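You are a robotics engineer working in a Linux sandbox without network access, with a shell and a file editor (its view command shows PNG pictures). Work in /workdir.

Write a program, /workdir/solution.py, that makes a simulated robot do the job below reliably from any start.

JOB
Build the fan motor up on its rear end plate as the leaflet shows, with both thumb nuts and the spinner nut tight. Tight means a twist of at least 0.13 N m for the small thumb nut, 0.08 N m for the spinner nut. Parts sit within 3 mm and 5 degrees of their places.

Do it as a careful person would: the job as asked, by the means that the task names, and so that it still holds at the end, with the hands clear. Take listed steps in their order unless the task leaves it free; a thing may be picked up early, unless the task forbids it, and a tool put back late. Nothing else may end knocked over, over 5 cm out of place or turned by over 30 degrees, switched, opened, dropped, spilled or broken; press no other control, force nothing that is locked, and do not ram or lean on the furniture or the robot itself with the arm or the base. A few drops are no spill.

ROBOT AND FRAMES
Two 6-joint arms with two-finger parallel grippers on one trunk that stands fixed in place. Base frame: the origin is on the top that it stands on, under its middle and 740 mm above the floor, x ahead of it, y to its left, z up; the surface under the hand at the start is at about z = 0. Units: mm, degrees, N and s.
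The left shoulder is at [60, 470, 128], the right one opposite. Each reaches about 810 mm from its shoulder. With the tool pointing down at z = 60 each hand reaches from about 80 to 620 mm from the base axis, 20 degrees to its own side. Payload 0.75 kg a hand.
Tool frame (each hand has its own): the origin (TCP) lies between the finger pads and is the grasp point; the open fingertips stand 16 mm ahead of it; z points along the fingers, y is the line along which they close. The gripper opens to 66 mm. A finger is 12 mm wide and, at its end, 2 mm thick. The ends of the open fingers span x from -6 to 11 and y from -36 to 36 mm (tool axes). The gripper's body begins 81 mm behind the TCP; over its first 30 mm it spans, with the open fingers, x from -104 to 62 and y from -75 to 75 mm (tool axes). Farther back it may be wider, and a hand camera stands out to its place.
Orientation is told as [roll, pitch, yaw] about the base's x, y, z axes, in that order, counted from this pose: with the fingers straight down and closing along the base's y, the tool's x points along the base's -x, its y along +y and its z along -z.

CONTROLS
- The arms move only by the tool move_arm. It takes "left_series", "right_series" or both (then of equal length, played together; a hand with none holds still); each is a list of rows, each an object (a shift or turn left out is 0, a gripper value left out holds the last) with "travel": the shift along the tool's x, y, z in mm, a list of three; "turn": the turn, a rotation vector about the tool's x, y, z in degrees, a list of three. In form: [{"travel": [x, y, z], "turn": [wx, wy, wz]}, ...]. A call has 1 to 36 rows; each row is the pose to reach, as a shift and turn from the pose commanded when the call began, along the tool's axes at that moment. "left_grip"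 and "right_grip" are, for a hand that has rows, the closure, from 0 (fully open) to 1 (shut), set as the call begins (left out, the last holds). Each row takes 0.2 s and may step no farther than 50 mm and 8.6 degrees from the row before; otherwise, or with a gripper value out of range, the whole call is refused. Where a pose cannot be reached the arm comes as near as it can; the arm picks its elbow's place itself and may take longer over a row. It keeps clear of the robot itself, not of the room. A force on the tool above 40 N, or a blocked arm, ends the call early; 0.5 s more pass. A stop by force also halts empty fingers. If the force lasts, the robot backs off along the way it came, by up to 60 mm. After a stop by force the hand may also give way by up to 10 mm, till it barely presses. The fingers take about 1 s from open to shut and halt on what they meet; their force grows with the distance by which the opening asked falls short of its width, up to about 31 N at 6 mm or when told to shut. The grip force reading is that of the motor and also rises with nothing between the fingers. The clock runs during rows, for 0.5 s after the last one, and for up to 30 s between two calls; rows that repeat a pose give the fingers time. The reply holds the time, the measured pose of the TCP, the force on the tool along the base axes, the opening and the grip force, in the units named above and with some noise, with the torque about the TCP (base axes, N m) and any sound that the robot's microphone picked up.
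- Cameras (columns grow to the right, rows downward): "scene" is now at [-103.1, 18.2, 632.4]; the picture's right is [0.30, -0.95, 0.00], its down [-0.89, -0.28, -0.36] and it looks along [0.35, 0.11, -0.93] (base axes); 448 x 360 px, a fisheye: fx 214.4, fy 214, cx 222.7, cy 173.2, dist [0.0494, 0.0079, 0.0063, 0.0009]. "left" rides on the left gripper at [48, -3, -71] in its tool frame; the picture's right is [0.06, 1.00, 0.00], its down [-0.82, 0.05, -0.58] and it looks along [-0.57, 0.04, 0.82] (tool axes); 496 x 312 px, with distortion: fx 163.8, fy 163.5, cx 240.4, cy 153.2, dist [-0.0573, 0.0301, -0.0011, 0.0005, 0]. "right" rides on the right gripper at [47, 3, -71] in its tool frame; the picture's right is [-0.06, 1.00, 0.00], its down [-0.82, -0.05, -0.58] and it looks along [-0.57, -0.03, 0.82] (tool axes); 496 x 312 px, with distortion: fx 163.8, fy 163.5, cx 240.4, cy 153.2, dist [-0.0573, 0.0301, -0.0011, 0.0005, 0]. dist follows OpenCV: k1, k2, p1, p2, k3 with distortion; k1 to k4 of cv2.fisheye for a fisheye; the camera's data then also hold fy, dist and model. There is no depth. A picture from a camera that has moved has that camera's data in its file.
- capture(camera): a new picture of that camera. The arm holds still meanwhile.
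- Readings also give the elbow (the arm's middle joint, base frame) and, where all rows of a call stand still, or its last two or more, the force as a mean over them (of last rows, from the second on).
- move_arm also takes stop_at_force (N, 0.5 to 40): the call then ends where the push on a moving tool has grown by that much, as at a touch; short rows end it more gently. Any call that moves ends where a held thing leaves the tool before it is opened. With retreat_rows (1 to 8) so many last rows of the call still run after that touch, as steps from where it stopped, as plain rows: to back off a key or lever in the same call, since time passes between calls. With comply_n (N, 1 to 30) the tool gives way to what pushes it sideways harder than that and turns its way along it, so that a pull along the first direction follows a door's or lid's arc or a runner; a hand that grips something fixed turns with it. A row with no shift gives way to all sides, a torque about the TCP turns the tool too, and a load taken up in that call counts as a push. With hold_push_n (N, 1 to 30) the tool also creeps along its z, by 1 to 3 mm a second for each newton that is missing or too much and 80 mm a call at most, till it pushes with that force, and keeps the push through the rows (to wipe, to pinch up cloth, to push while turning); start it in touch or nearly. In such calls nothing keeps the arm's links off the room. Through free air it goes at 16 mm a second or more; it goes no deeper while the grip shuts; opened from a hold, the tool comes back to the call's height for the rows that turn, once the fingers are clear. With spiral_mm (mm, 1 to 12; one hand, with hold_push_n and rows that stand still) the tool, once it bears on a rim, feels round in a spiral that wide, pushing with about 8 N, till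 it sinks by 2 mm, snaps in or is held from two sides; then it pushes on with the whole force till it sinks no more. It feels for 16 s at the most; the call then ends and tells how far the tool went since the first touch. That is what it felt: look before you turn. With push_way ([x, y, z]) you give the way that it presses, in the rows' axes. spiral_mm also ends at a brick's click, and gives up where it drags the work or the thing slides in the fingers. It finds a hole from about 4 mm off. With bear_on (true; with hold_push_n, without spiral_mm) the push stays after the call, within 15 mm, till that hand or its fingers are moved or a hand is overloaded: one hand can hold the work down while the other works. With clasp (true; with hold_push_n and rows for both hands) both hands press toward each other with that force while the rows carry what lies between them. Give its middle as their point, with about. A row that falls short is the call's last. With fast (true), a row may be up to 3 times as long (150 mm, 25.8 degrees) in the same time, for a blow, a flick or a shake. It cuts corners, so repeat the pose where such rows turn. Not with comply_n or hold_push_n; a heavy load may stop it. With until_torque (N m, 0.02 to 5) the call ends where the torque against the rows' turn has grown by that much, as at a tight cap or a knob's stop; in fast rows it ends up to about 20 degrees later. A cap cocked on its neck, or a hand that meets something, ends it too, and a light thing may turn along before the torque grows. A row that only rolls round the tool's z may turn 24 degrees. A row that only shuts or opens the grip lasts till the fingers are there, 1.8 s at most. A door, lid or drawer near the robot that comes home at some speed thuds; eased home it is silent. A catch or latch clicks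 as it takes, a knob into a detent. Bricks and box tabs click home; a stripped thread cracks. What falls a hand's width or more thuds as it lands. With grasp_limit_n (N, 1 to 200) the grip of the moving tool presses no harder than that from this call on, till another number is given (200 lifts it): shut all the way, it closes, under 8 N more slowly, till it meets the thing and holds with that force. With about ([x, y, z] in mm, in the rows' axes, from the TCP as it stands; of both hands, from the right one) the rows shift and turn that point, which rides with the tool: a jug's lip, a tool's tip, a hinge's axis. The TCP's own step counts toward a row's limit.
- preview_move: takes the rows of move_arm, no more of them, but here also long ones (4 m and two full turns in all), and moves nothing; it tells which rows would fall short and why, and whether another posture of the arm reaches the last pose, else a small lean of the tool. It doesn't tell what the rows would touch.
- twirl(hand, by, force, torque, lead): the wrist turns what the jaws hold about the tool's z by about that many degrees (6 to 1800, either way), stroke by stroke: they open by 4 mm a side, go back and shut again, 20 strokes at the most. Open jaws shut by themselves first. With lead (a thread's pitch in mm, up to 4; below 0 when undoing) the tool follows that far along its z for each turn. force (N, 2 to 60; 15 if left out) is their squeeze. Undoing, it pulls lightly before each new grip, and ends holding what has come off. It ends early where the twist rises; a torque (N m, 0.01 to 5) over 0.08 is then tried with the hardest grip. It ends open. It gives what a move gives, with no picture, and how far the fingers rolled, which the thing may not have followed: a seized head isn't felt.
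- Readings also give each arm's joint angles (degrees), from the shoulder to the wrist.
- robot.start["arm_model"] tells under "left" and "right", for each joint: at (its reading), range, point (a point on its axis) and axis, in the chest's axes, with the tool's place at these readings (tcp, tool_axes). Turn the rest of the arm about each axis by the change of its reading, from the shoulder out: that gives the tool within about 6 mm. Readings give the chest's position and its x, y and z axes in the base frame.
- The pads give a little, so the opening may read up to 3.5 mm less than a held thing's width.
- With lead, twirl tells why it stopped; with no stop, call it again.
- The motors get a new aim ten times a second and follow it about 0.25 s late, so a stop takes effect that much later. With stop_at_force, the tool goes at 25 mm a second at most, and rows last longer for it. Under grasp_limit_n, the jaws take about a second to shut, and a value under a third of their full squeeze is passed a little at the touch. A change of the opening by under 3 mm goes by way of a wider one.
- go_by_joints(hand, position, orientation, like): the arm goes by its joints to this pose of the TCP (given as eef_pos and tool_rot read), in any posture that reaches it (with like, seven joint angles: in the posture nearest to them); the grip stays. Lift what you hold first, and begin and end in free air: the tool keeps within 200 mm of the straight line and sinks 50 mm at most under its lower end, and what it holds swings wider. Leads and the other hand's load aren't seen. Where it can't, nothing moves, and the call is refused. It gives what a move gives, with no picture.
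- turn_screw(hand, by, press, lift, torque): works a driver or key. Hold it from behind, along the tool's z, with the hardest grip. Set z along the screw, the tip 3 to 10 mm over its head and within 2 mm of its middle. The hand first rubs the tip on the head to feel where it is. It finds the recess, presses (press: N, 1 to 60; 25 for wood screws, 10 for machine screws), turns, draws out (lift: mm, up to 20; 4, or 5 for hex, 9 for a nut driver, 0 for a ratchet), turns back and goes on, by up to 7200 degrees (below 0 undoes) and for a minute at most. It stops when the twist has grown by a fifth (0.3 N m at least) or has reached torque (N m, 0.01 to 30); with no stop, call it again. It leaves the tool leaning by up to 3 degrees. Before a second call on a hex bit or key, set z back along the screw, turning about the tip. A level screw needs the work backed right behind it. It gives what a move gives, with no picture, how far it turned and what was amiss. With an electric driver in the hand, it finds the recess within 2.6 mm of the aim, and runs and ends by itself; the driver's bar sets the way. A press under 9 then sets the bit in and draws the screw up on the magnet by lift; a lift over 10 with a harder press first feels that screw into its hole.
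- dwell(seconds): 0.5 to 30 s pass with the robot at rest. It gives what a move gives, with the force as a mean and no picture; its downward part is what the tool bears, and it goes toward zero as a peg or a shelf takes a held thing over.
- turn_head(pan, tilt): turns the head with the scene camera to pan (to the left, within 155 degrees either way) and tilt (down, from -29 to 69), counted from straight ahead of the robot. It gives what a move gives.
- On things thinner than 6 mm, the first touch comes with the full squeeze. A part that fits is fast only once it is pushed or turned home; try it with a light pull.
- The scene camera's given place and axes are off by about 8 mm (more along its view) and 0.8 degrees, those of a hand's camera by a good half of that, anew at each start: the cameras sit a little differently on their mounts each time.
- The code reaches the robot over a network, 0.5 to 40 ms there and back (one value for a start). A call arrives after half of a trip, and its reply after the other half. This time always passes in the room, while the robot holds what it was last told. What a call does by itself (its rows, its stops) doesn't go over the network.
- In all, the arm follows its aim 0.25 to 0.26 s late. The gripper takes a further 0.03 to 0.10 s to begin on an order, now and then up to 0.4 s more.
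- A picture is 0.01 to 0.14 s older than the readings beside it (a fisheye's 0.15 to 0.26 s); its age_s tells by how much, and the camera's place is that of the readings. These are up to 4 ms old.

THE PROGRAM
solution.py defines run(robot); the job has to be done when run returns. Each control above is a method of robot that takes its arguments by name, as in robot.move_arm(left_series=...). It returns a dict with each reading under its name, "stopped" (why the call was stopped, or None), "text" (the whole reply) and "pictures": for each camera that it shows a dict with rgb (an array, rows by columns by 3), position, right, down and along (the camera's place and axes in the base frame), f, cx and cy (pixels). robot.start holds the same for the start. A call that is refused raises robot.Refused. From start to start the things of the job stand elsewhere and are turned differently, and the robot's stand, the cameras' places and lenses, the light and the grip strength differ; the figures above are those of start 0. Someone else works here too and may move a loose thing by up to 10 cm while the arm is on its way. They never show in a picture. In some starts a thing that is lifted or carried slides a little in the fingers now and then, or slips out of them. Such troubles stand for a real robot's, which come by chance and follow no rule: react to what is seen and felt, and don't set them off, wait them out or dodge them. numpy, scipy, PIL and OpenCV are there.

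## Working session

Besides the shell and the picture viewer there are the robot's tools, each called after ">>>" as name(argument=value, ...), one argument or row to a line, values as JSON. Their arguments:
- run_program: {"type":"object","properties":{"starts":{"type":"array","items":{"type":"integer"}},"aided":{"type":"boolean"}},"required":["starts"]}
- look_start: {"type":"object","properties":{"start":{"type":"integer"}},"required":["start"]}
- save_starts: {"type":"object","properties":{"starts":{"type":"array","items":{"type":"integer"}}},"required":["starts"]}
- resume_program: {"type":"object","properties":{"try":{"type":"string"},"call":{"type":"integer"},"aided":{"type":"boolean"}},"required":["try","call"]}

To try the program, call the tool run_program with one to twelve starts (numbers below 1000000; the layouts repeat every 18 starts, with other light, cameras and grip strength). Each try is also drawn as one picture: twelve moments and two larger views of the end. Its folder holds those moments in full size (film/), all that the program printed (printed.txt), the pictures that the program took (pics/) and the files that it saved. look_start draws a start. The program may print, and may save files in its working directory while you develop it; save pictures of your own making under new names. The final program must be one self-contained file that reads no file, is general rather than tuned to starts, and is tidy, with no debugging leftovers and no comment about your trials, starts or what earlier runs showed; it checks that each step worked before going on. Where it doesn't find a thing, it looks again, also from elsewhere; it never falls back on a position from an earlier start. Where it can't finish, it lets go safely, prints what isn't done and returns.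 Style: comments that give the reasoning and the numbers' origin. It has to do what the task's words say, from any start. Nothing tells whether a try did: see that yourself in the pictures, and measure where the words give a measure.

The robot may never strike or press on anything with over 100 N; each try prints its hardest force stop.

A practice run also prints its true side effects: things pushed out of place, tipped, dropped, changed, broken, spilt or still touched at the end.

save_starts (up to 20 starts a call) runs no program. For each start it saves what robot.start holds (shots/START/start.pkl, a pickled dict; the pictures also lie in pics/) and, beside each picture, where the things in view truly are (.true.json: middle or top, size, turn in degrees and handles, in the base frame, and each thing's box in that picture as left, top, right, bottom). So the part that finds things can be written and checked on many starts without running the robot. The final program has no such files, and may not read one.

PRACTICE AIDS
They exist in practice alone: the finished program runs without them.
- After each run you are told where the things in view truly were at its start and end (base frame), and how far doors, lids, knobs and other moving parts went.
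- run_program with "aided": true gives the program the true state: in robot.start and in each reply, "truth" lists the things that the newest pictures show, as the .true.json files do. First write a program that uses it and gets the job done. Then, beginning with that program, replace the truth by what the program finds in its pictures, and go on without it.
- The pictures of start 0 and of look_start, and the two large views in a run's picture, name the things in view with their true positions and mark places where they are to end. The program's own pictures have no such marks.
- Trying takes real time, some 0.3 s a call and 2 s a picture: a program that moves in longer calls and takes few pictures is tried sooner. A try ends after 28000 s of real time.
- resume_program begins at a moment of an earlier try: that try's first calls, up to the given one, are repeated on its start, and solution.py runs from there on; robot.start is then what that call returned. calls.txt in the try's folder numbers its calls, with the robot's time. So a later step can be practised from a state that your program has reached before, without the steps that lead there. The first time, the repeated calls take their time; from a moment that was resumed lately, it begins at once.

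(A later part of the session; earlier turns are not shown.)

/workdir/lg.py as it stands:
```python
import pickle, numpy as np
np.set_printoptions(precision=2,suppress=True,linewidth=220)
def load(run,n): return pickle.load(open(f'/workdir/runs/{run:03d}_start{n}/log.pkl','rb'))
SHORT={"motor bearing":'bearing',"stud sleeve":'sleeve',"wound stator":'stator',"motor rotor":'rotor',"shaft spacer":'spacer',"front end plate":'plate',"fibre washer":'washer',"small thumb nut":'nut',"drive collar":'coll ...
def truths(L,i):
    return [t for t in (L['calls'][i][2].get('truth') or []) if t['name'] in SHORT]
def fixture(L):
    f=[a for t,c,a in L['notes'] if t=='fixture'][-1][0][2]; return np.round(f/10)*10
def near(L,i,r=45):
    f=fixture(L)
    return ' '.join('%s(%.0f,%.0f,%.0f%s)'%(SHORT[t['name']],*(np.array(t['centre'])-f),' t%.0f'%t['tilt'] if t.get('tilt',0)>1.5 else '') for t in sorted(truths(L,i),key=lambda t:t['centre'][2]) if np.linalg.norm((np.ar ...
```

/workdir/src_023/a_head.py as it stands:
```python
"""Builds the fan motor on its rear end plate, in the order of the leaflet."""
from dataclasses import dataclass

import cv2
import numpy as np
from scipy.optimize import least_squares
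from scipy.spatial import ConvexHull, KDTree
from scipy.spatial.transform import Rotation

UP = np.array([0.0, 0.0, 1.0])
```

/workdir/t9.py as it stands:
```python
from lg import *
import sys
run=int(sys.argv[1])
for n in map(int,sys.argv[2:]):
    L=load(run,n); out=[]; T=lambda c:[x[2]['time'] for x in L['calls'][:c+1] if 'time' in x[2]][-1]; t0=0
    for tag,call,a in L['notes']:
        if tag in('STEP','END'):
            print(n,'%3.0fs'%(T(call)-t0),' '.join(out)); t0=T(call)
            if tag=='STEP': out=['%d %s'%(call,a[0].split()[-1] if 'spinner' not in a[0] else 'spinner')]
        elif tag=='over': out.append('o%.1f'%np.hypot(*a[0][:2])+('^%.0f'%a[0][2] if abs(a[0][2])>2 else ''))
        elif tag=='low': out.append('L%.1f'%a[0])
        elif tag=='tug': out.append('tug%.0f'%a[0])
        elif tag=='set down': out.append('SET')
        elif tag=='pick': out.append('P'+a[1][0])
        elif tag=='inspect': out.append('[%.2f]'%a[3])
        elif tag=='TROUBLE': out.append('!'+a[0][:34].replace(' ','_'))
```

```bash
cd /workdir && python t9.py 31 17 6 37 40 45 49 50 39 2>&1 | head -170; cat exp/gauge.py; cat exp/log.py
```

```text
17 150s 
17 107s 90 bearing Pl SET Pl o0.6 L1.3 [0.78]
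17  52s 159 sleeve Pl o0.5 L65.1 o0.3 L-1.9 [0.72]
17  48s 205 sleeve Pl o0.4 L-1.0 [0.62]
17  79s 250 stator Pl SET Pl o0.7^2 L-0.8 [0.54]
17  40s 313 rotor Pl o0.5 L-1.2 [0.66]
17  79s 344 spacer Pl SET Pl o0.3 L0.3 [0.73]
17  49s 411 bearing Pl o0.5 L29.2 o0.3 L-0.4 [0.81]
17  49s 460 sleeve Pl o0.8 L-0.5 [0.62]
17  40s 499 sleeve Pl o0.3 L-1.1 [0.59]
17  63s 532 plate Pl o0.2 L26.3 o0.3 L15.1 o0.7 L0.1 [0.68]
17  44s 587 washer Pl o0.5 L-0.4 [0.69]
17  51s 623 washer Pl o0.6 L8.9 o0.5 L-0.2 [0.52]
17 296s 663 nut Pl o0.4 L-1.0 tug3 [0.73]
17 268s 830 nut Pl o0.7 L-1.7 tug2 [0.65]
17  48s 984 collar Pl o0.7 L37.9 o0.3 L-0.2 [0.79]
17  82s 1025 impeller Pr SET Pl o0.5 L-1.7 [0.66]
17 267s 1083 spinner Pl o0.8 L-1.9 tug2 [0.63]
6 150s 
6 164s 90 bearing Pl SET Pl SET Pl o1.4 L3.2 o0.6 L2.1 [0.80]
6  79s 194 sleeve Pl o0.8 L66.3 o0.5 L-0.4 [0.67]
6  56s 267 sleeve Pl o0.3 L65.9 o0.3 L-0.9 [0.45]
6  58s 323 stator Pl o0.4 L-0.5 [0.62]
6  55s 373 rotor Pl o1.0 L-1.8 [0.67]
6  66s 413 spacer Pl o1.0 L42.3 o0.7 L-0.3 [0.74]
6  50s 474 bearing Pl o0.9 L-0.8 [0.80]
6  36s 517 sleeve Pl o0.3 L-1.0 [0.61]
6  47s 551 sleeve Pl o0.6 L-1.1 [0.56]
6 260s 589 plate Pl !stopped_in_row_23_(left_hand):_the !the_front_end_plate_has_slipped_ou Pl !stopped_in_row_7_(left_hand):_the_ !the_front_end_plate_has_slipped_ou [0.55] [0.54]
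6  58s 757 washer Pl o2.0 L9.8 o1.2^2 L-0.4 [0.65]
6  46s 803 washer Pl o0.6 L9.8 o0.1 L-0.1 [0.51]
6 361s 841 nut Pl o0.4 L-1.5 tug0 [0.72]
6 354s 1042 nut Pr SET Pl o0.5 L0.4 tug1 [0.63]
6  98s 1242 collar Pr SET Pl o0.6 L38.4 o0.6 L0.5 [0.78]
6  91s 1312 impeller Pr SET Pl o0.8 L-1.1 [0.63]
6 481s 1378 spinner Pr SET Pl o1.0 L-0.6 tug1 [0.59]
37 151s 
37 124s 90 bearing Pl SET Pl o0.6 L0.4 [0.71]
37  51s 165 sleeve Pl o0.6 L-1.3 [0.64]
37  45s 211 sleeve Pl o1.0 L-0.8 [0.54]
37  78s 252 stator Pl SET Pl o0.6 L-1.4 [0.53]
37  38s 315 rotor Pl o0.4 L-1.7 [0.59]
37  69s 346 spacer Pl o0.5 L-1.3 [0.76]
37  47s 405 bearing Pl o0.4 L-1.0 [0.75]
37  50s 450 sleeve Pl o0.0 L-1.1 [0.49]
37  93s 491 sleeve Pr SET Pl o0.4 L-1.1 [0.62]
37  55s 557 plate Pl o0.6 L26.5 o0.4 L-0.5 [0.72]
37  50s 609 washer Pl o0.6 L7.7 o0.3 L0.9 [0.76]
37  42s 651 washer Pl o0.3 L0.1 [0.50]
37 282s 684 nut Pl o0.5 L-1.2 tug2 [0.64]
37 350s 846 nut Pr SET Pl o0.6 L1.4 tug7 o0.3 L-1.3 tug1 [0.62]
37  88s 1051 collar Pr SET Pl o0.6 L-0.6 [0.76]
37  92s 1114 impeller Pr SET Pl o0.6 L-1.5 [0.61]
37 312s 1178 spinner Pl o0.4 L-0.9 tug1 [0.66]
40 149s 
40 120s 90 bearing Pl SET Pl o0.1 L2.1 [0.79]
40  52s 164 sleeve Pl o0.5 L-0.3 [0.69]
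40  62s 209 sleeve Pl o0.7 L65.5 o1.7 L-0.5 [0.58]
40  44s 261 stator Pl o0.7 L-0.4 [0.60]
40  44s 301 rotor Pl o0.4 L-0.3 [0.64]
40  54s 335 spacer Pl o0.2 L-0.5 [0.74]
40  54s 385 bearing Pl o0.4 L30.0 o0.2 L-0.5 [0.81]
40  50s 438 sleeve Pl o0.3 L-0.5 [0.61]
40  53s 479 sleeve Pl o1.4 L-0.3 [0.68]
40  61s 521 plate Pl o0.4 L26.3 o1.2 L0.4 [0.74]
40  45s 574 washer Pl o0.5 L0.6 [0.70]
40  70s 610 washer Pl o1.1 L8.7 o0.0 L7.7 o0.7 L8.0 o0.6^-2 L0.6 [0.59]
40 386s 666 nut Pr SET Pl o0.3 L-0.2 tug2 [0.69]
40 449s 883 nut Pr SET Pl o1.4 L-0.6 tug0 [0.64]
40  39s 1145 collar Pl o0.6 L0.3 [0.79]
40 136s 1178 impeller Pl SET Pr SET Pl o0.5 L-0.1 [0.62]
40 331s 1265 spinner Pl o0.1 L0.2 tug1 [0.68]
45 149s 
45 116s 90 bearing Pl SET Pl o0.6 L1.7 [0.68]
45  66s 164 sleeve Pl o1.7 L68.3 o0.8 L0.3 [0.65]
45  86s 218 sleeve Pl SET Pl o0.6 L-1.0 [0.51]
45  60s 289 stator Pl o1.4 L-0.9 [0.47]
45  89s 336 rotor Pl SET Pl o0.3 L0.7 [0.59]
45 103s 395 spacer Pl !a_red_spacer_was_not_where_it_had_ Pl o0.4 L0.3 [0.69]
45  52s 476 bearing Pl o1.7 L-1.2 [0.75]
45  43s 523 sleeve Pl o2.1^4 L29.9 o0.4 L-1.2 [0.59]
45  97s 562 sleeve Pl SET Pl o1.5 L0.8 [0.62]
45  70s 630 plate Pl o0.8 L26.7 o0.3 L0.2 [0.64]
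45  43s 685 washer Pl o0.7 L0.4 [0.70]
45  40s 719 washer Pl o0.4 L-1.1 [0.51]
45 322s 750 nut Pl o0.6 L-0.2 tug2 [0.65]
45 309s 937 nut Pl o0.4 L-0.4 tug2 [0.67]
45  38s 1117 collar Pl o0.7 L1.0 [0.74]
45 124s 1150 impeller Pr SET Pl o1.7 L23.2 o2.3^4 L30.5 o0.6 L20.6 o3.4^7 L17.7 o0.4 L0.7 [0.53]
45 262s 1243 spinner Pr SET Pl o0.5 L1.2 tug1 [0.64]
49 153s 
49  39s 90 bearing Pl o0.4 L3.8 o0.6 L2.1 [0.79]
49 143s 121 sleeve Pr SET !stopped_in_row_4_(right_hand):_the !the_sleeve_has_slipped_out_of_the_ Pl o0.7 L-0.8 [0.59]
49  68s 218 sleeve Pl o0.6 L65.7 o0.3 L-0.6 [0.51]
49  53s 275 stator Pl o0.7 L0.1 [0.63]
49  99s 322 rotor Pr SET Pl o1.2 L-0.8 [0.70]
49  61s 384 spacer Pl o0.8 L-0.9 [0.78]
49  53s 438 bearing Pl o0.6 L-0.8 [0.81]
49  49s 488 sleeve Pl o1.0 L-0.6 [0.60]
49  61s 528 sleeve Pl o0.6 L30.0 o0.6 L-0.3 [0.63]
49  68s 575 plate Pl o0.5 L26.4 o1.3 L-0.7 [0.67]
49  34s 627 washer Pl o0.6 L0.1 [0.69]
49  41s 656 washer Pl o1.2 L0.7 [0.59]
49 392s 688 nut Pl !stopped_in_row_12_(left_hand):_the !the_thumb_nut_has_slipped_out_of_t Pl o0.2 L-0.5 tug2 [0.70]
49 330s 909 nut Pr SET Pl o0.6 L-0.7 tug0 [0.72]
49  43s 1097 collar Pl o0.1 L-0.1 [0.79]
49  96s 1134 impeller Pr SET Pl o0.2 L-0.4 [0.65]
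49 276s 1198 spinner Pr SET Pl o0.7 L-0.2 tug1 [0.64]
50 145s 
50 145s 90 bearing Pl SET Pl SET Pl o0.3 L1.8 [0.72]
50 136s 181 sleeve Pl !a_sleeve_was_not_where_it_had_been Pl SET Pl o0.5 L-1.9 [0.52]
50  52s 288 sleeve Pl o0.4 L67.2 o0.7 L0.4 [0.57]
50 109s 338 stator Pl SET Pl o1.2^3 L-0.9 [0.46]
50  54s 415 rotor Pl o0.7 L-1.7 [0.61]
50  47s 453 spacer Pl o0.2 L-1.1 [0.71]
50  50s 496 bearing Pl o1.3 L-0.7 [0.75]
50  47s 542 sleeve Pl o0.5 L30.4 o0.6 L-0.1 [0.62]
50  37s 586 sleeve Pl o0.4 L1.2 [0.53]
50  89s 618 plate Pl SET Pl o0.3 L23.1 o0.3 L0.5 [0.71]
50  42s 684 washer Pl o0.6 L10.2 o0.1 L0.9 [0.72]
50  43s 721 washer Pl o0.8 L-0.4 [0.49]
50 359s 757 nut Pr SET Pl o0.8 L-1.2 tug0 [0.56]
50 333s 963 nut Pr SET Pl o0.8 L-0.9 tug0 [0.60]
50  39s 1158 collar Pl o0.3 L-0.2 [0.76]
50  80s 1194 impeller Pl SET Pl o0.4 L0.6 [0.54]
50 463s 1255 spinner Pl o0.6 L-1.1 tug1 [0.55]
39 148s 
39  37s 90 bearing Pl o0.4 L1.4 [0.71]
39  54s 116 sleeve Pl o0.4 L65.7 o0.3 L-0.6 [0.52]
39  42s 164 sleeve Pl o0.6 L1.0 [0.47]
39  77s 206 stator Pl SET Pl o0.2 L-0.2 [0.59]
39  37s 266 rotor Pl o0.6 L-0.2 [0.54]
39  52s 297 spacer Pl o0.5 L0.3 [0.57]
39  50s 346 bearing Pl o0.5 L0.8 [0.72]
39  42s 388 sleeve Pl o0.6 L-0.5 [0.53]
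39  44s 422 sleeve Pl o0.4 L1.4 [0.64]
39  80s 458 plate Pl SET Pl o0.3 L25.5 o0.6 L0.1 [0.74]
39  43s 523 washer Pl o0.4 L9.7 o0.3 L-0.1 [0.74]
39  42s 558 washer Pl o0.4 L10.3 o0.5 L0.1 [0.54]
39 263s 593 nut Pl o0.5 L-0.4 tug0 [0.56]
39 280s 749 nut Pr SET Pl o0.2 L-0.8 tug0 [0.56]
39  56s 913 collar Pl o0.1 L-0.5 [0.68]
39  48s 955 impeller Pl o0.7 L30.1 o0.5 L0.5 [0.56]
39 225s 995 spinner Pl o0.4 L0.0 tug1 [0.56]
def true_of(arm, name, near, r=12):
    ts = [t for t in arm.reply.get("truth") or [] if t["name"] == name and np.linalg.norm(np.array(t["centre"][:2]) - near[:2]) < r and t["centre"][2] > 60]
    return (*ts[0]["centre"], ts[0]["yaw"], ts[0].get("tilt", 0)) if ts else (np.nan,) * 5


def phase(job, step):
    place = job.bench.place_of(step).position
    if step.kind is NUT:
        return true_of(job.left, "small thumb nut", place)[3]
    return true_of(job.left, "spinner nut", place)[3] - true_of(job.left, "motor rotor", place)[3]


GAUGE = {}


def mount(self, step, mount=Assembly.mount):
    mount(self, step)
    if step.thread:
        if step.kind is SPINNER:
            self.left.look()
        GAUGE[step] = {"left": 2160 - 59.5, "last": phase(self, step), "zero": phase(self, step) + 59.5, "n": 0}


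def gauged(stroke, quiet):
    def wrapped(self, step, how, yaw):
        arm, g, reached = self.left, GAUGE.get(step), None
        if g is None or "truth" not in arm.reply:
            reached = stroke(self, step, how, yaw)
            if not quiet:
                note("S", how.limit, np.nan, np.nan, reached, LAST)
            return reached
        before = g["left"]
        try:
            reached = stroke(self, step, how, yaw)
        finally:
            now = phase(self, step)
            if not np.isfinite(now) and g["n"] < 4:
                g["n"] += 1
                arm.look()
                now = phase(self, step)
            if np.isfinite(now) and np.isfinite(g["last"]):
                g["left"] += wrap(now - g["last"] + how.sweep / 2) - how.sweep / 2
            if np.isfinite(now):
                g["last"] = now
        if not quiet:
            place = self.bench.built[0].position
            note("S", how.limit or (0.001 if how.sweep < 50 else 0), before, g["left"], reached, LAST, true_of(arm, "spinner nut", place), true_of(arm, "fan impeller", place))
        return reached
    return wrapped


LAST = {}


def twist(self, angle, limit, twist=Arm.twist):
    force, q, tip = self.reply["left_force"], self.q, self.tip
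    reached = twist(self, angle, limit)
    LAST.update(force=np.array(force), rolled=abs(self.q - q)[5], moment=self.reply["left_moment"][2], after=np.array(self.reply["left_force"]),
                grip=self.reply["left_grip_force"], opening=self.opening, stop=bool(self.reply["stopped"]), moved=self.tip - tip)
    return reached


def attempt2(self, step, attempt=Assembly.attempt):
    if NOW[0] > 2100:
        raise Trouble("dev time limit")
    attempt(self, step)


Assembly.mount, Assembly.attempt, Arm.twist = mount, attempt2, twist
Assembly.stroke, Assembly.flick = gauged(Assembly.stroke, False), gauged(Assembly.flick, True)
import pickle, traceback, time
np.set_printoptions(precision=2, suppress=True, linewidth=400)
LOG = {"calls": [], "notes": []}
NOW = [0]
TEXT = open("log.txt", "w")


class Logged:
    """Counts the calls and keeps their readings."""
    def __init__(self, robot):
        self.robot, self.start, self.Refused = robot, robot.start, robot.Refused
        self.keep("start", {}, robot.start)

    def keep(self, name, args, reply):
        r = {k: v for k, v in reply.items() if k not in ("pictures", "text", "arm_model")}
        NOW[0] = reply.get("time", NOW[0])
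        lines = [l for l in reply.get("text", "").split("\n") if not l.startswith(("left_", "right_", "chest", "head", "time", "left joints", "right joints", "stops so"))]
        LOG["calls"].append((name, {k: v for k, v in args.items() if not k.endswith("series")}, r, lines))
        if name == "move_arm" and any(l.strip() for l in lines) and not reply.get("stopped"):
            note("said", " | ".join(lines)[:200], quiet=not any(w in reply["text"] for w in ("sound", "heard", "crack", "thud", "click")))

    def __getattr__(self, name):
        def call(**args):
            reply = getattr(self.robot, name)(**args)
            self.keep(name, args, reply)
            return reply
        return call

    def close(self):
        pickle.dump(LOG, open("log.pkl", "wb")); TEXT.flush()


def plain(x):
    if isinstance(x, Thing): return ("thing", x.kind.name, x.position.copy(), x.axes.copy())
    if isinstance(x, dict): return [(plain(k), plain(v)) for k, v in x.items()]
    if isinstance(x, (list, tuple)): return [plain(v) for v in x]
    return x.copy() if isinstance(x, np.ndarray) else x if isinstance(x, (str, int, float, bool, np.number, np.bool_, type(None))) else str(x)


def shown(x):
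    if isinstance(x, Thing): return "%s(%.1f %.1f %.1f%s%s)" % (x.kind.name.split()[-1] if x.kind is not SPINNER else "spinner", *x.position, " y%.0f" % x.yaw() if x.kind.square or x.kind is FIXTURE else "", " t%.1f" % min(x.tilt(), 180 - x.tilt()) if 0.5 < x.tilt() < 179.5 else "")
    if isinstance(x, dict): return " ".join(shown(k) + ":" + shown(v) for k, v in x.items())
    if isinstance(x, (list, tuple)): return "[" + " ".join(map(shown, x)) + "]"
    if isinstance(x, (float, np.floating)): return "%.2f" % x
    return str(x)


def note(tag, *args, quiet=False):
    call, now = len(LOG["calls"]) - 1, NOW[0]
    LOG["notes"].append((tag, call, plain(args)))
    print("%s%d %.0fs %s" % ("." * quiet, call, now, tag), *map(shown, args), file=TEXT, flush=True)
```

```bash
cd /workdir && wc src/*.py && cat src/a_head.py src/b_kin.py src/g_parts.py
```

```text
    11     47    339 src/a_head.py
   115    571   4475 src/b_kin.py
    97    610   4893 src/c_view.py
   140    907   7869 src/d_calib.py
   158    978   7578 src/e_shapes.py
   100    718   5651 src/f_edges.py
    98    768   5478 src/g_parts.py
   236   1618  12686 src/h_arm.py
    38    273   1871 src/i_room.py
   156   1149   8942 src/j_find.py
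   133    962   7711 src/k_bench.py
   315   2061  17367 src/l_job.py
   316   1955  16235 src/m_build.py
    16     63    627 src/n_run.py
  1929  12680 101722 total
"""Builds the fan motor on its rear end plate, in the order of the leaflet."""
from contextlib import suppress
from dataclasses import dataclass

import cv2
import numpy as np
from scipy.optimize import least_squares
from scipy.spatial import ConvexHull, KDTree
from scipy.spatial.transform import Rotation

UP = np.array([0.0, 0.0, 1.0])


# ---------------------------------------------------------------- kinematics

DOWN = np.diag([-1.0, 1.0, -1.0])       # tool axes at orientation [0, 0, 0]
# Link lengths, from robot.start["arm_model"].
UPPER_ARM = np.array([59.55, 0.0, 300.0])
FOREARM = 300.0
HAND = 200.0
TIP = np.array([3.3, 0.45, 16.0])       # the middle between the fingertips, in the tool frame
FULL_OPENING = 66.0
SIGN = {"left": 1, "right": -1}


def turn(vector):
    """Rotation matrix of a rotation vector in degrees."""
    return Rotation.from_rotvec(vector, degrees=True).as_matrix()


def turn_between(a, b):
    """Rotation vector in degrees (outer frame) that takes the axes a to b."""
    return Rotation.from_matrix(b @ a.T).as_rotvec(degrees=True)


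def about_y(angle):
    c, s = np.cos(np.radians(angle)), np.sin(np.radians(angle))
    return np.array([[c, 0, s], [0, 1, 0], [-s, 0, c]])


def about_z(angle):
    c, s = np.cos(np.radians(angle)), np.sin(np.radians(angle))
    return np.array([[c, -s, 0], [s, c, 0], [0, 0, 1]])


def tool_axes(yaw, pitch=0.0, roll=0.0):
    return Rotation.from_euler("xyz", [roll, pitch, yaw], degrees=True).as_matrix() @ DOWN


def wrap(angle, period=360.0):
    return (angle + period / 2) % period - period / 2


def shoulder(side):
    return np.array([60.0, 470.0 * SIGN[side], 128.0])


def forward(side, q):
    """Tool position and axes for six joint angles."""
    s = SIGN[side]
    axes = about_z(-s * q[0]) @ about_y(q[1])
    elbow = shoulder(side) + axes @ UPPER_ARM
    axes = axes @ about_y(q[2])
    wrist = elbow + axes[:, 2] * FOREARM
    axes = axes @ about_z(-s * q[3]) @ about_y(q[4]) @ about_z(-s * q[5])
    return wrist + axes[:, 2] * HAND, axes


def inverse(side, position, axes):
    """Joint angles, elbow up. Beyond its reach the arm comes out straight."""
    s = SIGN[side]
    wrist = position - axes[:, 2] * HAND - shoulder(side)
    span, upper = np.linalg.norm(wrist), np.linalg.norm(UPPER_ARM)
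    crank = np.arctan2(UPPER_ARM[0], UPPER_ARM[2])
    lift = np.arccos(np.clip((upper**2 + span**2 - FOREARM**2) / (2 * upper * span), -1, 1))
    bend = np.arccos(np.clip((span**2 - upper**2 - FOREARM**2) / (2 * upper * FOREARM), -1, 1))
    swing, q1, q2 = np.degrees([np.arctan2(wrist[1], wrist[0]),
                                np.arctan2(np.hypot(*wrist[:2]), wrist[2]) - lift - crank,
                                bend + crank])
    m = (about_z(swing) @ about_y(q1 + q2)).T @ axes
    q3, q4, q5 = np.degrees([np.arctan2(m[1, 2], m[0, 2]), np.arccos(m[2, 2]),
                             np.arctan2(m[2, 1], -m[2, 0])])
    return np.array([-s * swing, q1, q2, -s * q3, q4, -s * q5])


def gravity(side, q):
    """How much of its full gravity load each joint bears (about 1 when stretched out)."""
    upper = np.sin(np.radians(q[1] + 11.2))
    fore = np.sin(np.radians(q[1] + q[2]))
    hand = about_y(q[1] + q[2]) @ about_z(-SIGN[side] * q[3]) @ about_y(q[4])[:, 2]
    return np.array([0, 0.75 * upper + 0.55 * fore + 0.2 * hand[0], fore + 0.35 * hand[0],
                     SIGN[side] * hand[1] * np.cos(np.radians(q[1] + q[2] - 90)), hand[0], 0])


# Where the hand cameras sit in the tool frame, by the data beside their pictures.
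MOUNT = {"left": (np.array([47.7, -2.6, -71.8]), turn([-28.07, -26.47, 83.63])),
         "right": (np.array([47.3, 2.9, -71.5]), turn([-26.86, -28.53, 90.21]))}


class Errors:
    """How one arm truly stands, given its readings: offset and sag of each joint, seat of the camera."""

    SPREAD = np.array([0.8, 0.6, 0.7, 2.5, 2.5, 2.5, 0.3, 0.6, 0.4, 0.4, 3.5, 3.5, 3.5, 0.3, 0.3, 0.3])

    def __init__(self, side, values=None):
        self.side = side
        self.values = np.zeros(len(self.SPREAD)) if values is None else values

    def joint_error(self, q):
        return self.values[:6] + np.r_[0, self.values[6:10], 0] * gravity(self.side, q)

    def tool(self, q):
        return forward(self.side, q + self.joint_error(q))

    def mount(self):
        position, axes = MOUNT[self.side]
        return position + self.values[10:13], turn(self.values[13:16]) @ axes

    def camera(self, q):
        (position, axes), (offset, turned) = self.tool(q), self.mount()
        return position + axes @ offset, axes @ turned

    def joints(self, position, axes):
        """The readings at which the tool truly has this pose."""
        true = inverse(self.side, position, axes)
        return true - self.joint_error(true - self.joint_error(true))


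# --------------------------------------------------------------------- parts

@dataclass(eq=False)
class Kind:
    """What the parts of one kind have in common. Sizes and colours are measured from pictures of them."""
    name: str
    shape: list             # solids, standing on z = 0
    rings: tuple            # a height, and the diameters of circles there that show from above
    paint: tuple            # diameter and height of a circle on which it has its colour
    colour: tuple           # logarithms of red / green, blue / green and brightness, against the table's
    colour_spread: tuple
    width: float = 0.0      # where it is gripped
    grip: float = 0.0       # the fingertips above its foot
    feet: tuple = (0.0,)    # heights at which it may lie
    square: bool = False

    @property
    def height(self):
        return max(solid.top for solid in self.shape)

    @property
    def large(self):
        return self.height > 25 or self.width > 25


def ring(width, height, bore, rings=()):
    return [Prism(width, 0, height, holes=[(0, 0, bore)], rings=rings)]


CENTRE = (0.0, 0.0)
STUDS = [(22.75, -22.75), (-22.75, 22.75)]
VENTS = [(19.05, 19.05, 9.7), (-19.05, -19.05, 9.7)]
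PLATE_LEVEL = 30.0          # the rear end plate's top above the table: the fixture's z = 0
STUD_TOP = 70.0
RAIL = 17.0                 # the wooden rests that bearings and washers lie on

FIXTURE = Kind("rear end plate",
               [Prism(58, -4, 0, corner=6.4, holes=VENTS + [(0, 0, 9.3)]), Prism(25.3, 0, 2.6, holes=[(0, 0, 21.2)]),
                Prism(73.4, -PLATE_LEVEL, -18.2, corner=4, length=111.7)]
               + [Prism(5, 0, STUD_TOP, at=stud) for stud in STUDS]
               + [Prism(8, -18.2, -18.1, at=(x, y)) for x in (-28.9, 28.9) for y in (-49, 49)],
               (3, (24, 9.3)), (36, 0), (-0.1, 0.19, 0.42), (0.06, 0.07, 0.25), feet=(PLATE_LEVEL,))
BEARING = Kind("bearing", ring(22, 7, 8, rings=(17.6, 12.2)),
               (7, (22, 12.2)), (15, 7), (-0.08, 0.17, -0.25), (0.06, 0.07, 0.3), 22, 3.5, (RAIL, 0))
SLEEVE = Kind("sleeve", ring(11.9, 16, 6.4),
              (16, (11.9, 6.4)), (9, 14), (-0.09, 0.16, 0.23), (0.06, 0.07, 0.25), 12, 5)
STATOR = Kind("stator", [Prism(58, 8, 28, corner=6.6, holes=[(*stud, 8) for stud in STUDS] + [(0, 0, 32.3)]),
                         Prism(49, 28, 34.5, holes=[(0, 0, 34.4)]), Prism(49, 0, 8, holes=[(0, 0, 34.4)])],
              (33, (49, 34.4)), (42, 34), (0.38, -0.26, -0.36), (0.12, 0.12, 0.3), 58, 15, square=True)
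ROTOR = Kind("rotor", [Prism(7, 0, 23), Prism(29, 23, 44.5), Prism(7, 44.5, 88), Prism(5.3, 88, 114.5), Prism(5.3, 114.5, 126.3)],
             (45, (30,)), (20, 45), (-0.09, 0.17, 0.1), (0.06, 0.07, 0.3), 7, 82)
SPACER = Kind("red spacer", ring(13.8, 12.5, 7.8),
              (13, (13.8, 7.8)), (10.5, 11), (0.7, 0.1, -0.33), (0.22, 0.1, 0.3), 14, 5)
PLATE = Kind("front end plate", [Prism(58, 0, 4, corner=6.4, holes=[(*stud, 6.2) for stud in STUDS] + VENTS + [(0, 0, 9.6)]),
                                 Prism(25.4, 4, 7.3, holes=[(0, 0, 9.6)])],
             (7.3, (25.4, 9.6)), (36, 4), (-0.12, 0.18, 0.38), (0.06, 0.07, 0.25), 58, -0.3, (1.7, 8.7, 16.7), square=True)
WASHER = Kind("washer", ring(14.4, 2.3, 7),
              (3, (14.4, 7)), (10.7, 2), (0.0, 0.07, -0.5), (0.1, 0.1, 0.25), 14.5, -1.5, (RAIL, 0))
NUT = Kind("thumb nut", ring(16.5, 14, 6.5),
           (13, (16.5, 6.5)), (11.5, 13), (0.02, -0.4, 0.1), (0.12, 0.16, 0.4), 16.5, 6)
COLLAR = Kind("blue collar", ring(17.8, 8.3, 6.2),
              (9, (17.8, 6.2)), (12, 8), (-0.38, 0.59, -0.03), (0.14, 0.14, 0.3), 18, 1.8)
IMPELLER = Kind("impeller", ring(28, 21.5, 7.5) + [Blades(120, 0, 12)],
                (20, (28, 7.5)), (20, 21), (-0.75, 0.21, -0.04), (0.22, 0.1, 0.3), 28, 17)
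SPINNER = Kind("spinner nut", [Prism(23.4, 0, 10), Dome(22.3, 10, 23.3)],
               (9, (23.4,)), (14, 18), (-0.05, 0.16, -0.86), (0.08, 0.08, 0.28), 23.5, 3.5)
POST = Kind("top of a stud or of the shaft", [Prism(5.5, -25, 0)], (), (), (), ())
KINDS = [FIXTURE, STATOR, IMPELLER, ROTOR, PLATE, SPINNER, BEARING, COLLAR, SPACER, NUT, WASHER, SLEEVE]


@dataclass(eq=False)
class Step:
    """One part's place on the rear end plate. Heights are those of its foot, and add up from the parts' sizes."""
    kind: Kind
    at: tuple
    seat: float         # where it ends
    entries: tuple      # where, on its way down, it meets a post or a hole
    thread: float = 0.0     # how far above its seat it rests before it is screwed down
    slack: float = 4.0      # how far above its place it may be let go, if it will not go lower
    catch: float = 1.4      # from how far aside its chamfer and the post's guide it on


SHAFT_TOP = 118.5
STEPS = [Step(BEARING, CENTRE, 0, (3,)),
         *[Step(SLEEVE, stud, 0, (STUD_TOP,)) for stud in STUDS],
         Step(STATOR, CENTRE, 8, (STUD_TOP - 8,)),
         Step(ROTOR, CENTRE, -8.7, (19,)),
         Step(SPACER, CENTRE, 36.3, (SHAFT_TOP,)),
         Step(BEARING, CENTRE, 49, (SHAFT_TOP,)),
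         *[Step(SLEEVE, stud, 36, (STUD_TOP,)) for stud in STUDS],
         Step(PLATE, CENTRE, 52, (SHAFT_TOP + 2, STUD_TOP), slack=3),
         *[Step(WASHER, stud, 56.8, (STUD_TOP + 1,), catch=0.9) for stud in STUDS],
         *[Step(NUT, stud, 59, (STUD_TOP,), 6.3) for stud in STUDS],
         Step(COLLAR, CENTRE, 79.5, (SHAFT_TOP,), catch=0.9),
         Step(IMPELLER, CENTRE, 88.7, (SHAFT_TOP,)),
         Step(SPINNER, CENTRE, 111, (SHAFT_TOP,), 6.0)]
```

```bash
cd /workdir && cat src/h_arm.py
```

```text
# ---------------------------------------------------------------------- arms

# Friction holds each joint back by about this much (degrees) on its way.
SLACK = np.array([0.27, 0.55, 0.45, 0.3, 0.12, 0.27])
STRAIGHTEST = 26.0          # the elbow's reading; at 11 degrees the arm is stretched out


class Trouble(Exception):
    """A step did not work."""


class Arm:
    """Moves one arm by the true pose of its fingertips, making up for friction and sag."""

    def __init__(self, robot, side):
        self.robot, self.side, self.errors = robot, side, Errors(side)
        self.lead = np.zeros(6)         # how far each joint's command is ahead of the joint
        self.held = None                # the thing in the fingers, told in the frame of their tips
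        self.gripped = None             # the same, as it was when they closed on it
        self.read(robot.start)

    def read(self, reply):
        roll, pitch, yaw = reply[self.side + "_tool_rot"]
        self.q = inverse(self.side, np.array(reply[self.side + "_eef_pos"]), tool_axes(yaw, pitch, roll))
        position, self.axes = self.errors.tool(self.q)
        self.tip = position + self.axes @ TIP
        self.opening = reply[self.side + "_grip_width"]
        self.reply = reply
        return reply

    def joints(self, tip, axes):
        return self.errors.joints(tip - axes @ TIP, axes)

    def at_ease(self, q):
        """Whether the elbow is neither stretched out nor folded onto the arm's foot, and stays over the table.

        A wall may stand beside its left edge, so the left upper arm (300 mm) may lean 60 mm that way."""
        return STRAIGHTEST < q[2] < 146 and (self.side == "right" or np.prod(np.sin(np.radians(q[:2]))) > -0.2)

    def reaches(self, tip, axes):
        """Whether the pose can be had at ease, with the wrist clear of its stops."""
        q = self.joints(tip, axes)
        return self.at_ease(q) and abs(q[3]) < 80 and 15 < q[4] < 122 and abs(q[5]) < 165

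    def leaned(self, tip, axes):
        """These axes, leaning to or from the shoulder as far as it takes to be at ease at the point."""
        outward = (tip - shoulder(self.side)) * [1, 1, 0]
        hinge = np.cross(outward, UP) / np.linalg.norm(outward)
        choices = (turn(angle * hinge) @ axes for angle in sorted(range(-42, 43, 2), key=abs))
        return next((choice for choice in choices if self.at_ease(self.joints(tip, choice))), axes)

    def draw_in(self):
        """An arm that is stretched out cannot be steered along lines, so it is bent by its joints."""
        if self.q[2] < STRAIGHTEST:
            position, axes = forward(self.side, self.q)
            inward = (shoulder(self.side) - position) * [1, 1, 0]
            position = position + 80 * inward / np.linalg.norm(inward)
            like = np.insert(inverse(self.side, position, axes), 2, 0)
            self.read(self.robot.go_by_joints(hand=self.side, position=position.tolist(), like=like.tolist(),
                                              orientation=list(self.reply[self.side + "_tool_rot"])))
            self.lead = np.zeros(6)

    def command(self, q, lead):
        """The commanded pose that leaves the joints at q; the shoulder and elbow sag by half a degree."""
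        return forward(self.side, q + lead - np.array([0, 0.45, 0.45, 0, 0, 0]) * gravity(self.side, q))

    def rows(self, poses):
        start, start_axes = self.command(self.q, self.lead)
        rows = [np.zeros(6)]
        for position, axes in poses:
            row = np.r_[(position - start) @ start_axes, turn_between(start_axes, axes) @ start_axes]
            # A row may step 50 mm and 8.6 degrees at most.
            far = np.linalg.norm(row[:3] - rows[-1][:3]) / 49
            wide = np.linalg.norm(turn_between(turn(rows[-1][3:]), turn(row[3:]))) / 8.4
            rows += list(np.linspace(rows[-1], row, int(max(far, wide)) + 2)[1:])
        return [{"travel": row[:3].tolist(), "turn": row[3:].tolist()} for row in rows[1:]]

    def send(self, rows, opening=None, **options):
        options[self.side + "_series"] = rows
        if opening is not None:
            options[self.side + "_grip"] = float(np.clip(1 - opening / FULL_OPENING, 0, 1))
        self.read(self.robot.move_arm(**options))
        if self.reply["stopped"]:
            self.lead = np.zeros(6)     # a stop sets the command to where the arm is
            raise Trouble(self.reply["stopped"])

    def follow(self, path, **options):
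        """Goes through a list of joint angles, each joint's command leading by its friction."""
        # 26 rows turn by less than half a circle, so their rotation vectors do not flip.
        for first in range(0, len(path), 26):
            lead, start, last, poses = self.lead, self.q, self.q, []
            for q in path[first:first + 26]:
                lead, last = np.where(abs(q - last) > 0.03, np.sign(q - last) * SLACK, lead), q
                poses.append(self.command(q, lead))
            self.send(self.rows(poses), **options)
            # Where a joint stops is partly chance, so only half of its miss is put down to the command.
            blame = np.where(abs(last - start) > 0.3, 0.5, 0)
            self.lead = np.clip(lead - (1 - blame) * (self.q - last), -2 * SLACK, 2 * SLACK)

    def path(self, poses, step=35.0):
        """Joint angles along straight lines through the poses (tip, axes), a row apart."""
        path, tip, axes = [], self.tip, self.axes
        for next_tip, next_axes in poses:
            turning = turn_between(axes, next_axes)
            if abs(turning[2]) > 60:
                # The wrist has stops, so a wide turn goes the way that its joint can.
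                rolled = (self.joints(next_tip, next_axes) - self.joints(tip, axes))[5] * SIGN[self.side]
                if rolled * turning[2] < 0:
                    turning = turning * (1 - 360 / np.linalg.norm(turning))
            count = int(max(1, np.ceil(np.linalg.norm(next_tip - tip) / step), np.ceil(np.linalg.norm(turning) / 6.5)))
            for part in np.arange(1, count + 1) / count:
                point = tip + (next_tip - tip) * part
                path.append(self.joints(point, self.leaned(point, turn(turning * part) @ axes)))
            tip, axes = next_tip, next_axes
        return path

    def go(self, *poses, step=35.0, rest=1, **options):
        path = self.path(poses, step)
        self.follow(path + path[-1:] * rest, **options)
        if np.linalg.norm(self.tip - poses[-1][0]) > 15:
            self.lead = np.zeros(6)
            raise Trouble(f"the {self.side} hand fell short of its pose")

    def rest(self, rows=2, **options):
        self.send([{"travel": [0, 0, 0]}] * rows, **options)

    def roll(self, angle, pace=23.5, wait=0, **options):
        """Turns the hand about its own axis, clockwise as seen from above, after waiting for some rows."""
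        count, before = int(abs(angle) / pace) + 1, self.q
        steps = [0] * wait + [angle * i / count for i in range(1, count + 1)] + [angle]
        self.send([{"turn": [0, 0, float(step)]} for step in steps], **options)
        self.lead = np.r_[(self.lead + before - self.q)[:5], np.sign(self.q - before)[5] * SLACK[5]]

    def roll_to(self, axes, **options):
        self.roll(SIGN[self.side] * (self.q - self.joints(self.tip, axes))[5], **options)

    def twist(self, angle, limit):
        """Rolls against a resistance. Tells whether the torque grew by the limit (N m), if there is one."""
        try:
            self.roll(angle, **({"pace": 2.5, "until_torque": limit} if limit else {"pace": 21}))
        except Trouble as stop:
            return "torque grew" in str(stop)
        return False

    def borne(self):
        """The upward force on the hand. Sinking through free air it reads 1 to 4 N, which is friction."""
        return self.reply[self.side + "_force"][2]

    def settle(self, tip, axes, tolerance=0.7, tries=5, rise=7.0):
        """Comes down onto a pose. Joints that stick cannot be nudged, so a miss means a new approach."""
        goal = self.joints(tip, axes)
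        above = self.joints(tip + rise * UP, axes)
        way = np.r_[1, 1, 1, 1, np.sign(goal - above)[4], 1]
        # Joints that the descent does not move are backed off by enough to take up their slack.
        above = goal - way * np.maximum(way * (goal - above), [0.2, 0.4, 0.4, 0.6, 0.4, 0.8])
        for attempt in range(tries):
            poses = [self.command(above, -way * SLACK)] * 2
            poses += [self.command(goal + (above - goal) * left, way * SLACK) for left in (0.75, 0.5, 0.25, 0, 0)]
            self.send(self.rows(poses))
            off = self.tip - tip
            touches = off[2] > 2.5 and self.borne() > 6
            self.lead = way * SLACK - (self.q - goal) * (1 if touches else 0.5 if attempt else 0.3)
            if touches or (np.hypot(off[0], off[1]) < tolerance and abs(off[2]) < 2 * tolerance):
                break
        return off

    def strain(self, path, lead, **options):
        """Commands joint angles that the arm may be kept from. What it falls short by stays in the lead."""
        self.send(self.rows([self.command(q, lead) for q in path]), **options)
        self.lead = path[-1] + lead - self.q

    def relax(self, **options):
        """Takes the strain off: the command goes to where the arm is, and friction keeps the arm there."""
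        self.strain([self.q], np.zeros(6), **options)

    def press(self, force):
        """Strains against the fixed thing in the fingers, till the hand pushes with this force (base axes)."""
        tip, axes, way, missing = self.tip, self.axes, np.zeros(3), force
        directions = [part / np.linalg.norm(part) for part in (force * [1, 1, 0], force * UP) if np.linalg.norm(part) > 1]
        for _ in range(6):
            if np.linalg.norm(missing) < 2.5:
                break
            # For each newton the arm gives by 0.42 mm or more on the line from the shoulder, and by 0.9 mm upright.
            way = way + missing * [0.42, 0.42, 0.9]
            self.strain(np.linspace(self.q + self.lead, self.joints(tip + way, axes), 4)[[1, 2, 3, 3, 3]], np.zeros(6))
            note("press", way, self.tip - tip, self.reply[self.side + "_force"], quiet=True)  #dev
            if np.linalg.norm(self.tip - tip) > 18:
                raise Trouble("what the hand pushed on gave way")
            missing = sum((force + self.reply[self.side + "_force"]) @ direction * direction for direction in directions)

    def sink(self, height, step):
        """Lowers the fingertips, step by step, to a height or till something stops them.

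        The joints give by 1.2 mm for each newton, so what stops the hand is pressed with a few newtons only."""
        aim, axes, lead, extra = self.tip, self.axes, np.clip(self.lead, -SLACK, SLACK), 0
        while self.tip[2] > height + 1.5:
            before = self.tip[2]
            # Sideways the aim gives way to what guides the hand.
            aim = np.r_[(aim + self.tip)[:2] / 2, max(before - step, height - 1) - extra]
            goal = self.joints(aim, axes)
            change = goal - self.joints(aim + UP, axes)
            lead = np.where(abs(change) > 0.02, np.sign(change) * SLACK, lead)
            self.strain([goal], lead)
            note("sink", self.tip - aim, self.tip[2], self.reply[self.side + "_force"], quiet=True)  #dev
            if before - self.tip[2] < 1.0:
                # Joints that merely stick come loose with a little more push.
                if self.borne() > 6.5 or extra > 4:
                    break
                extra += 1.5

    def tug(self):
        """Pulls upward with about 6 N. Tells whether the hand is held back."""
        self.relax()
        height, goal = self.tip[2], self.joints(self.tip + 7 * UP, self.axes)
        self.strain([goal] * 2, np.where(abs(goal - self.q) > 0.1, np.sign(goal - self.q) * SLACK, 0))
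        risen = self.tip[2] - height
        note("tug", risen, self.reply[self.side + "_force"])  #dev
        self.relax()
        return risen < 3.5

    def carried(self):
        return self.held.out_of(self.tip, self.axes)

    def upright(self, axes):
        """These axes, leaning as it takes to hold the thing upright."""
        return Rotation.align_vectors(UP, axes @ self.held.axes[:, 2])[0].as_matrix() @ axes

    def pose_for(self, foot, axes):
        """The hand's pose with these axes that puts the held thing's foot at a point."""
        return foot - axes @ self.held.position, axes

    def look(self):
        picture = self.robot.capture(camera=self.side)["pictures"][self.side]
        return View(picture, self.errors, self.q, self.opening)
```

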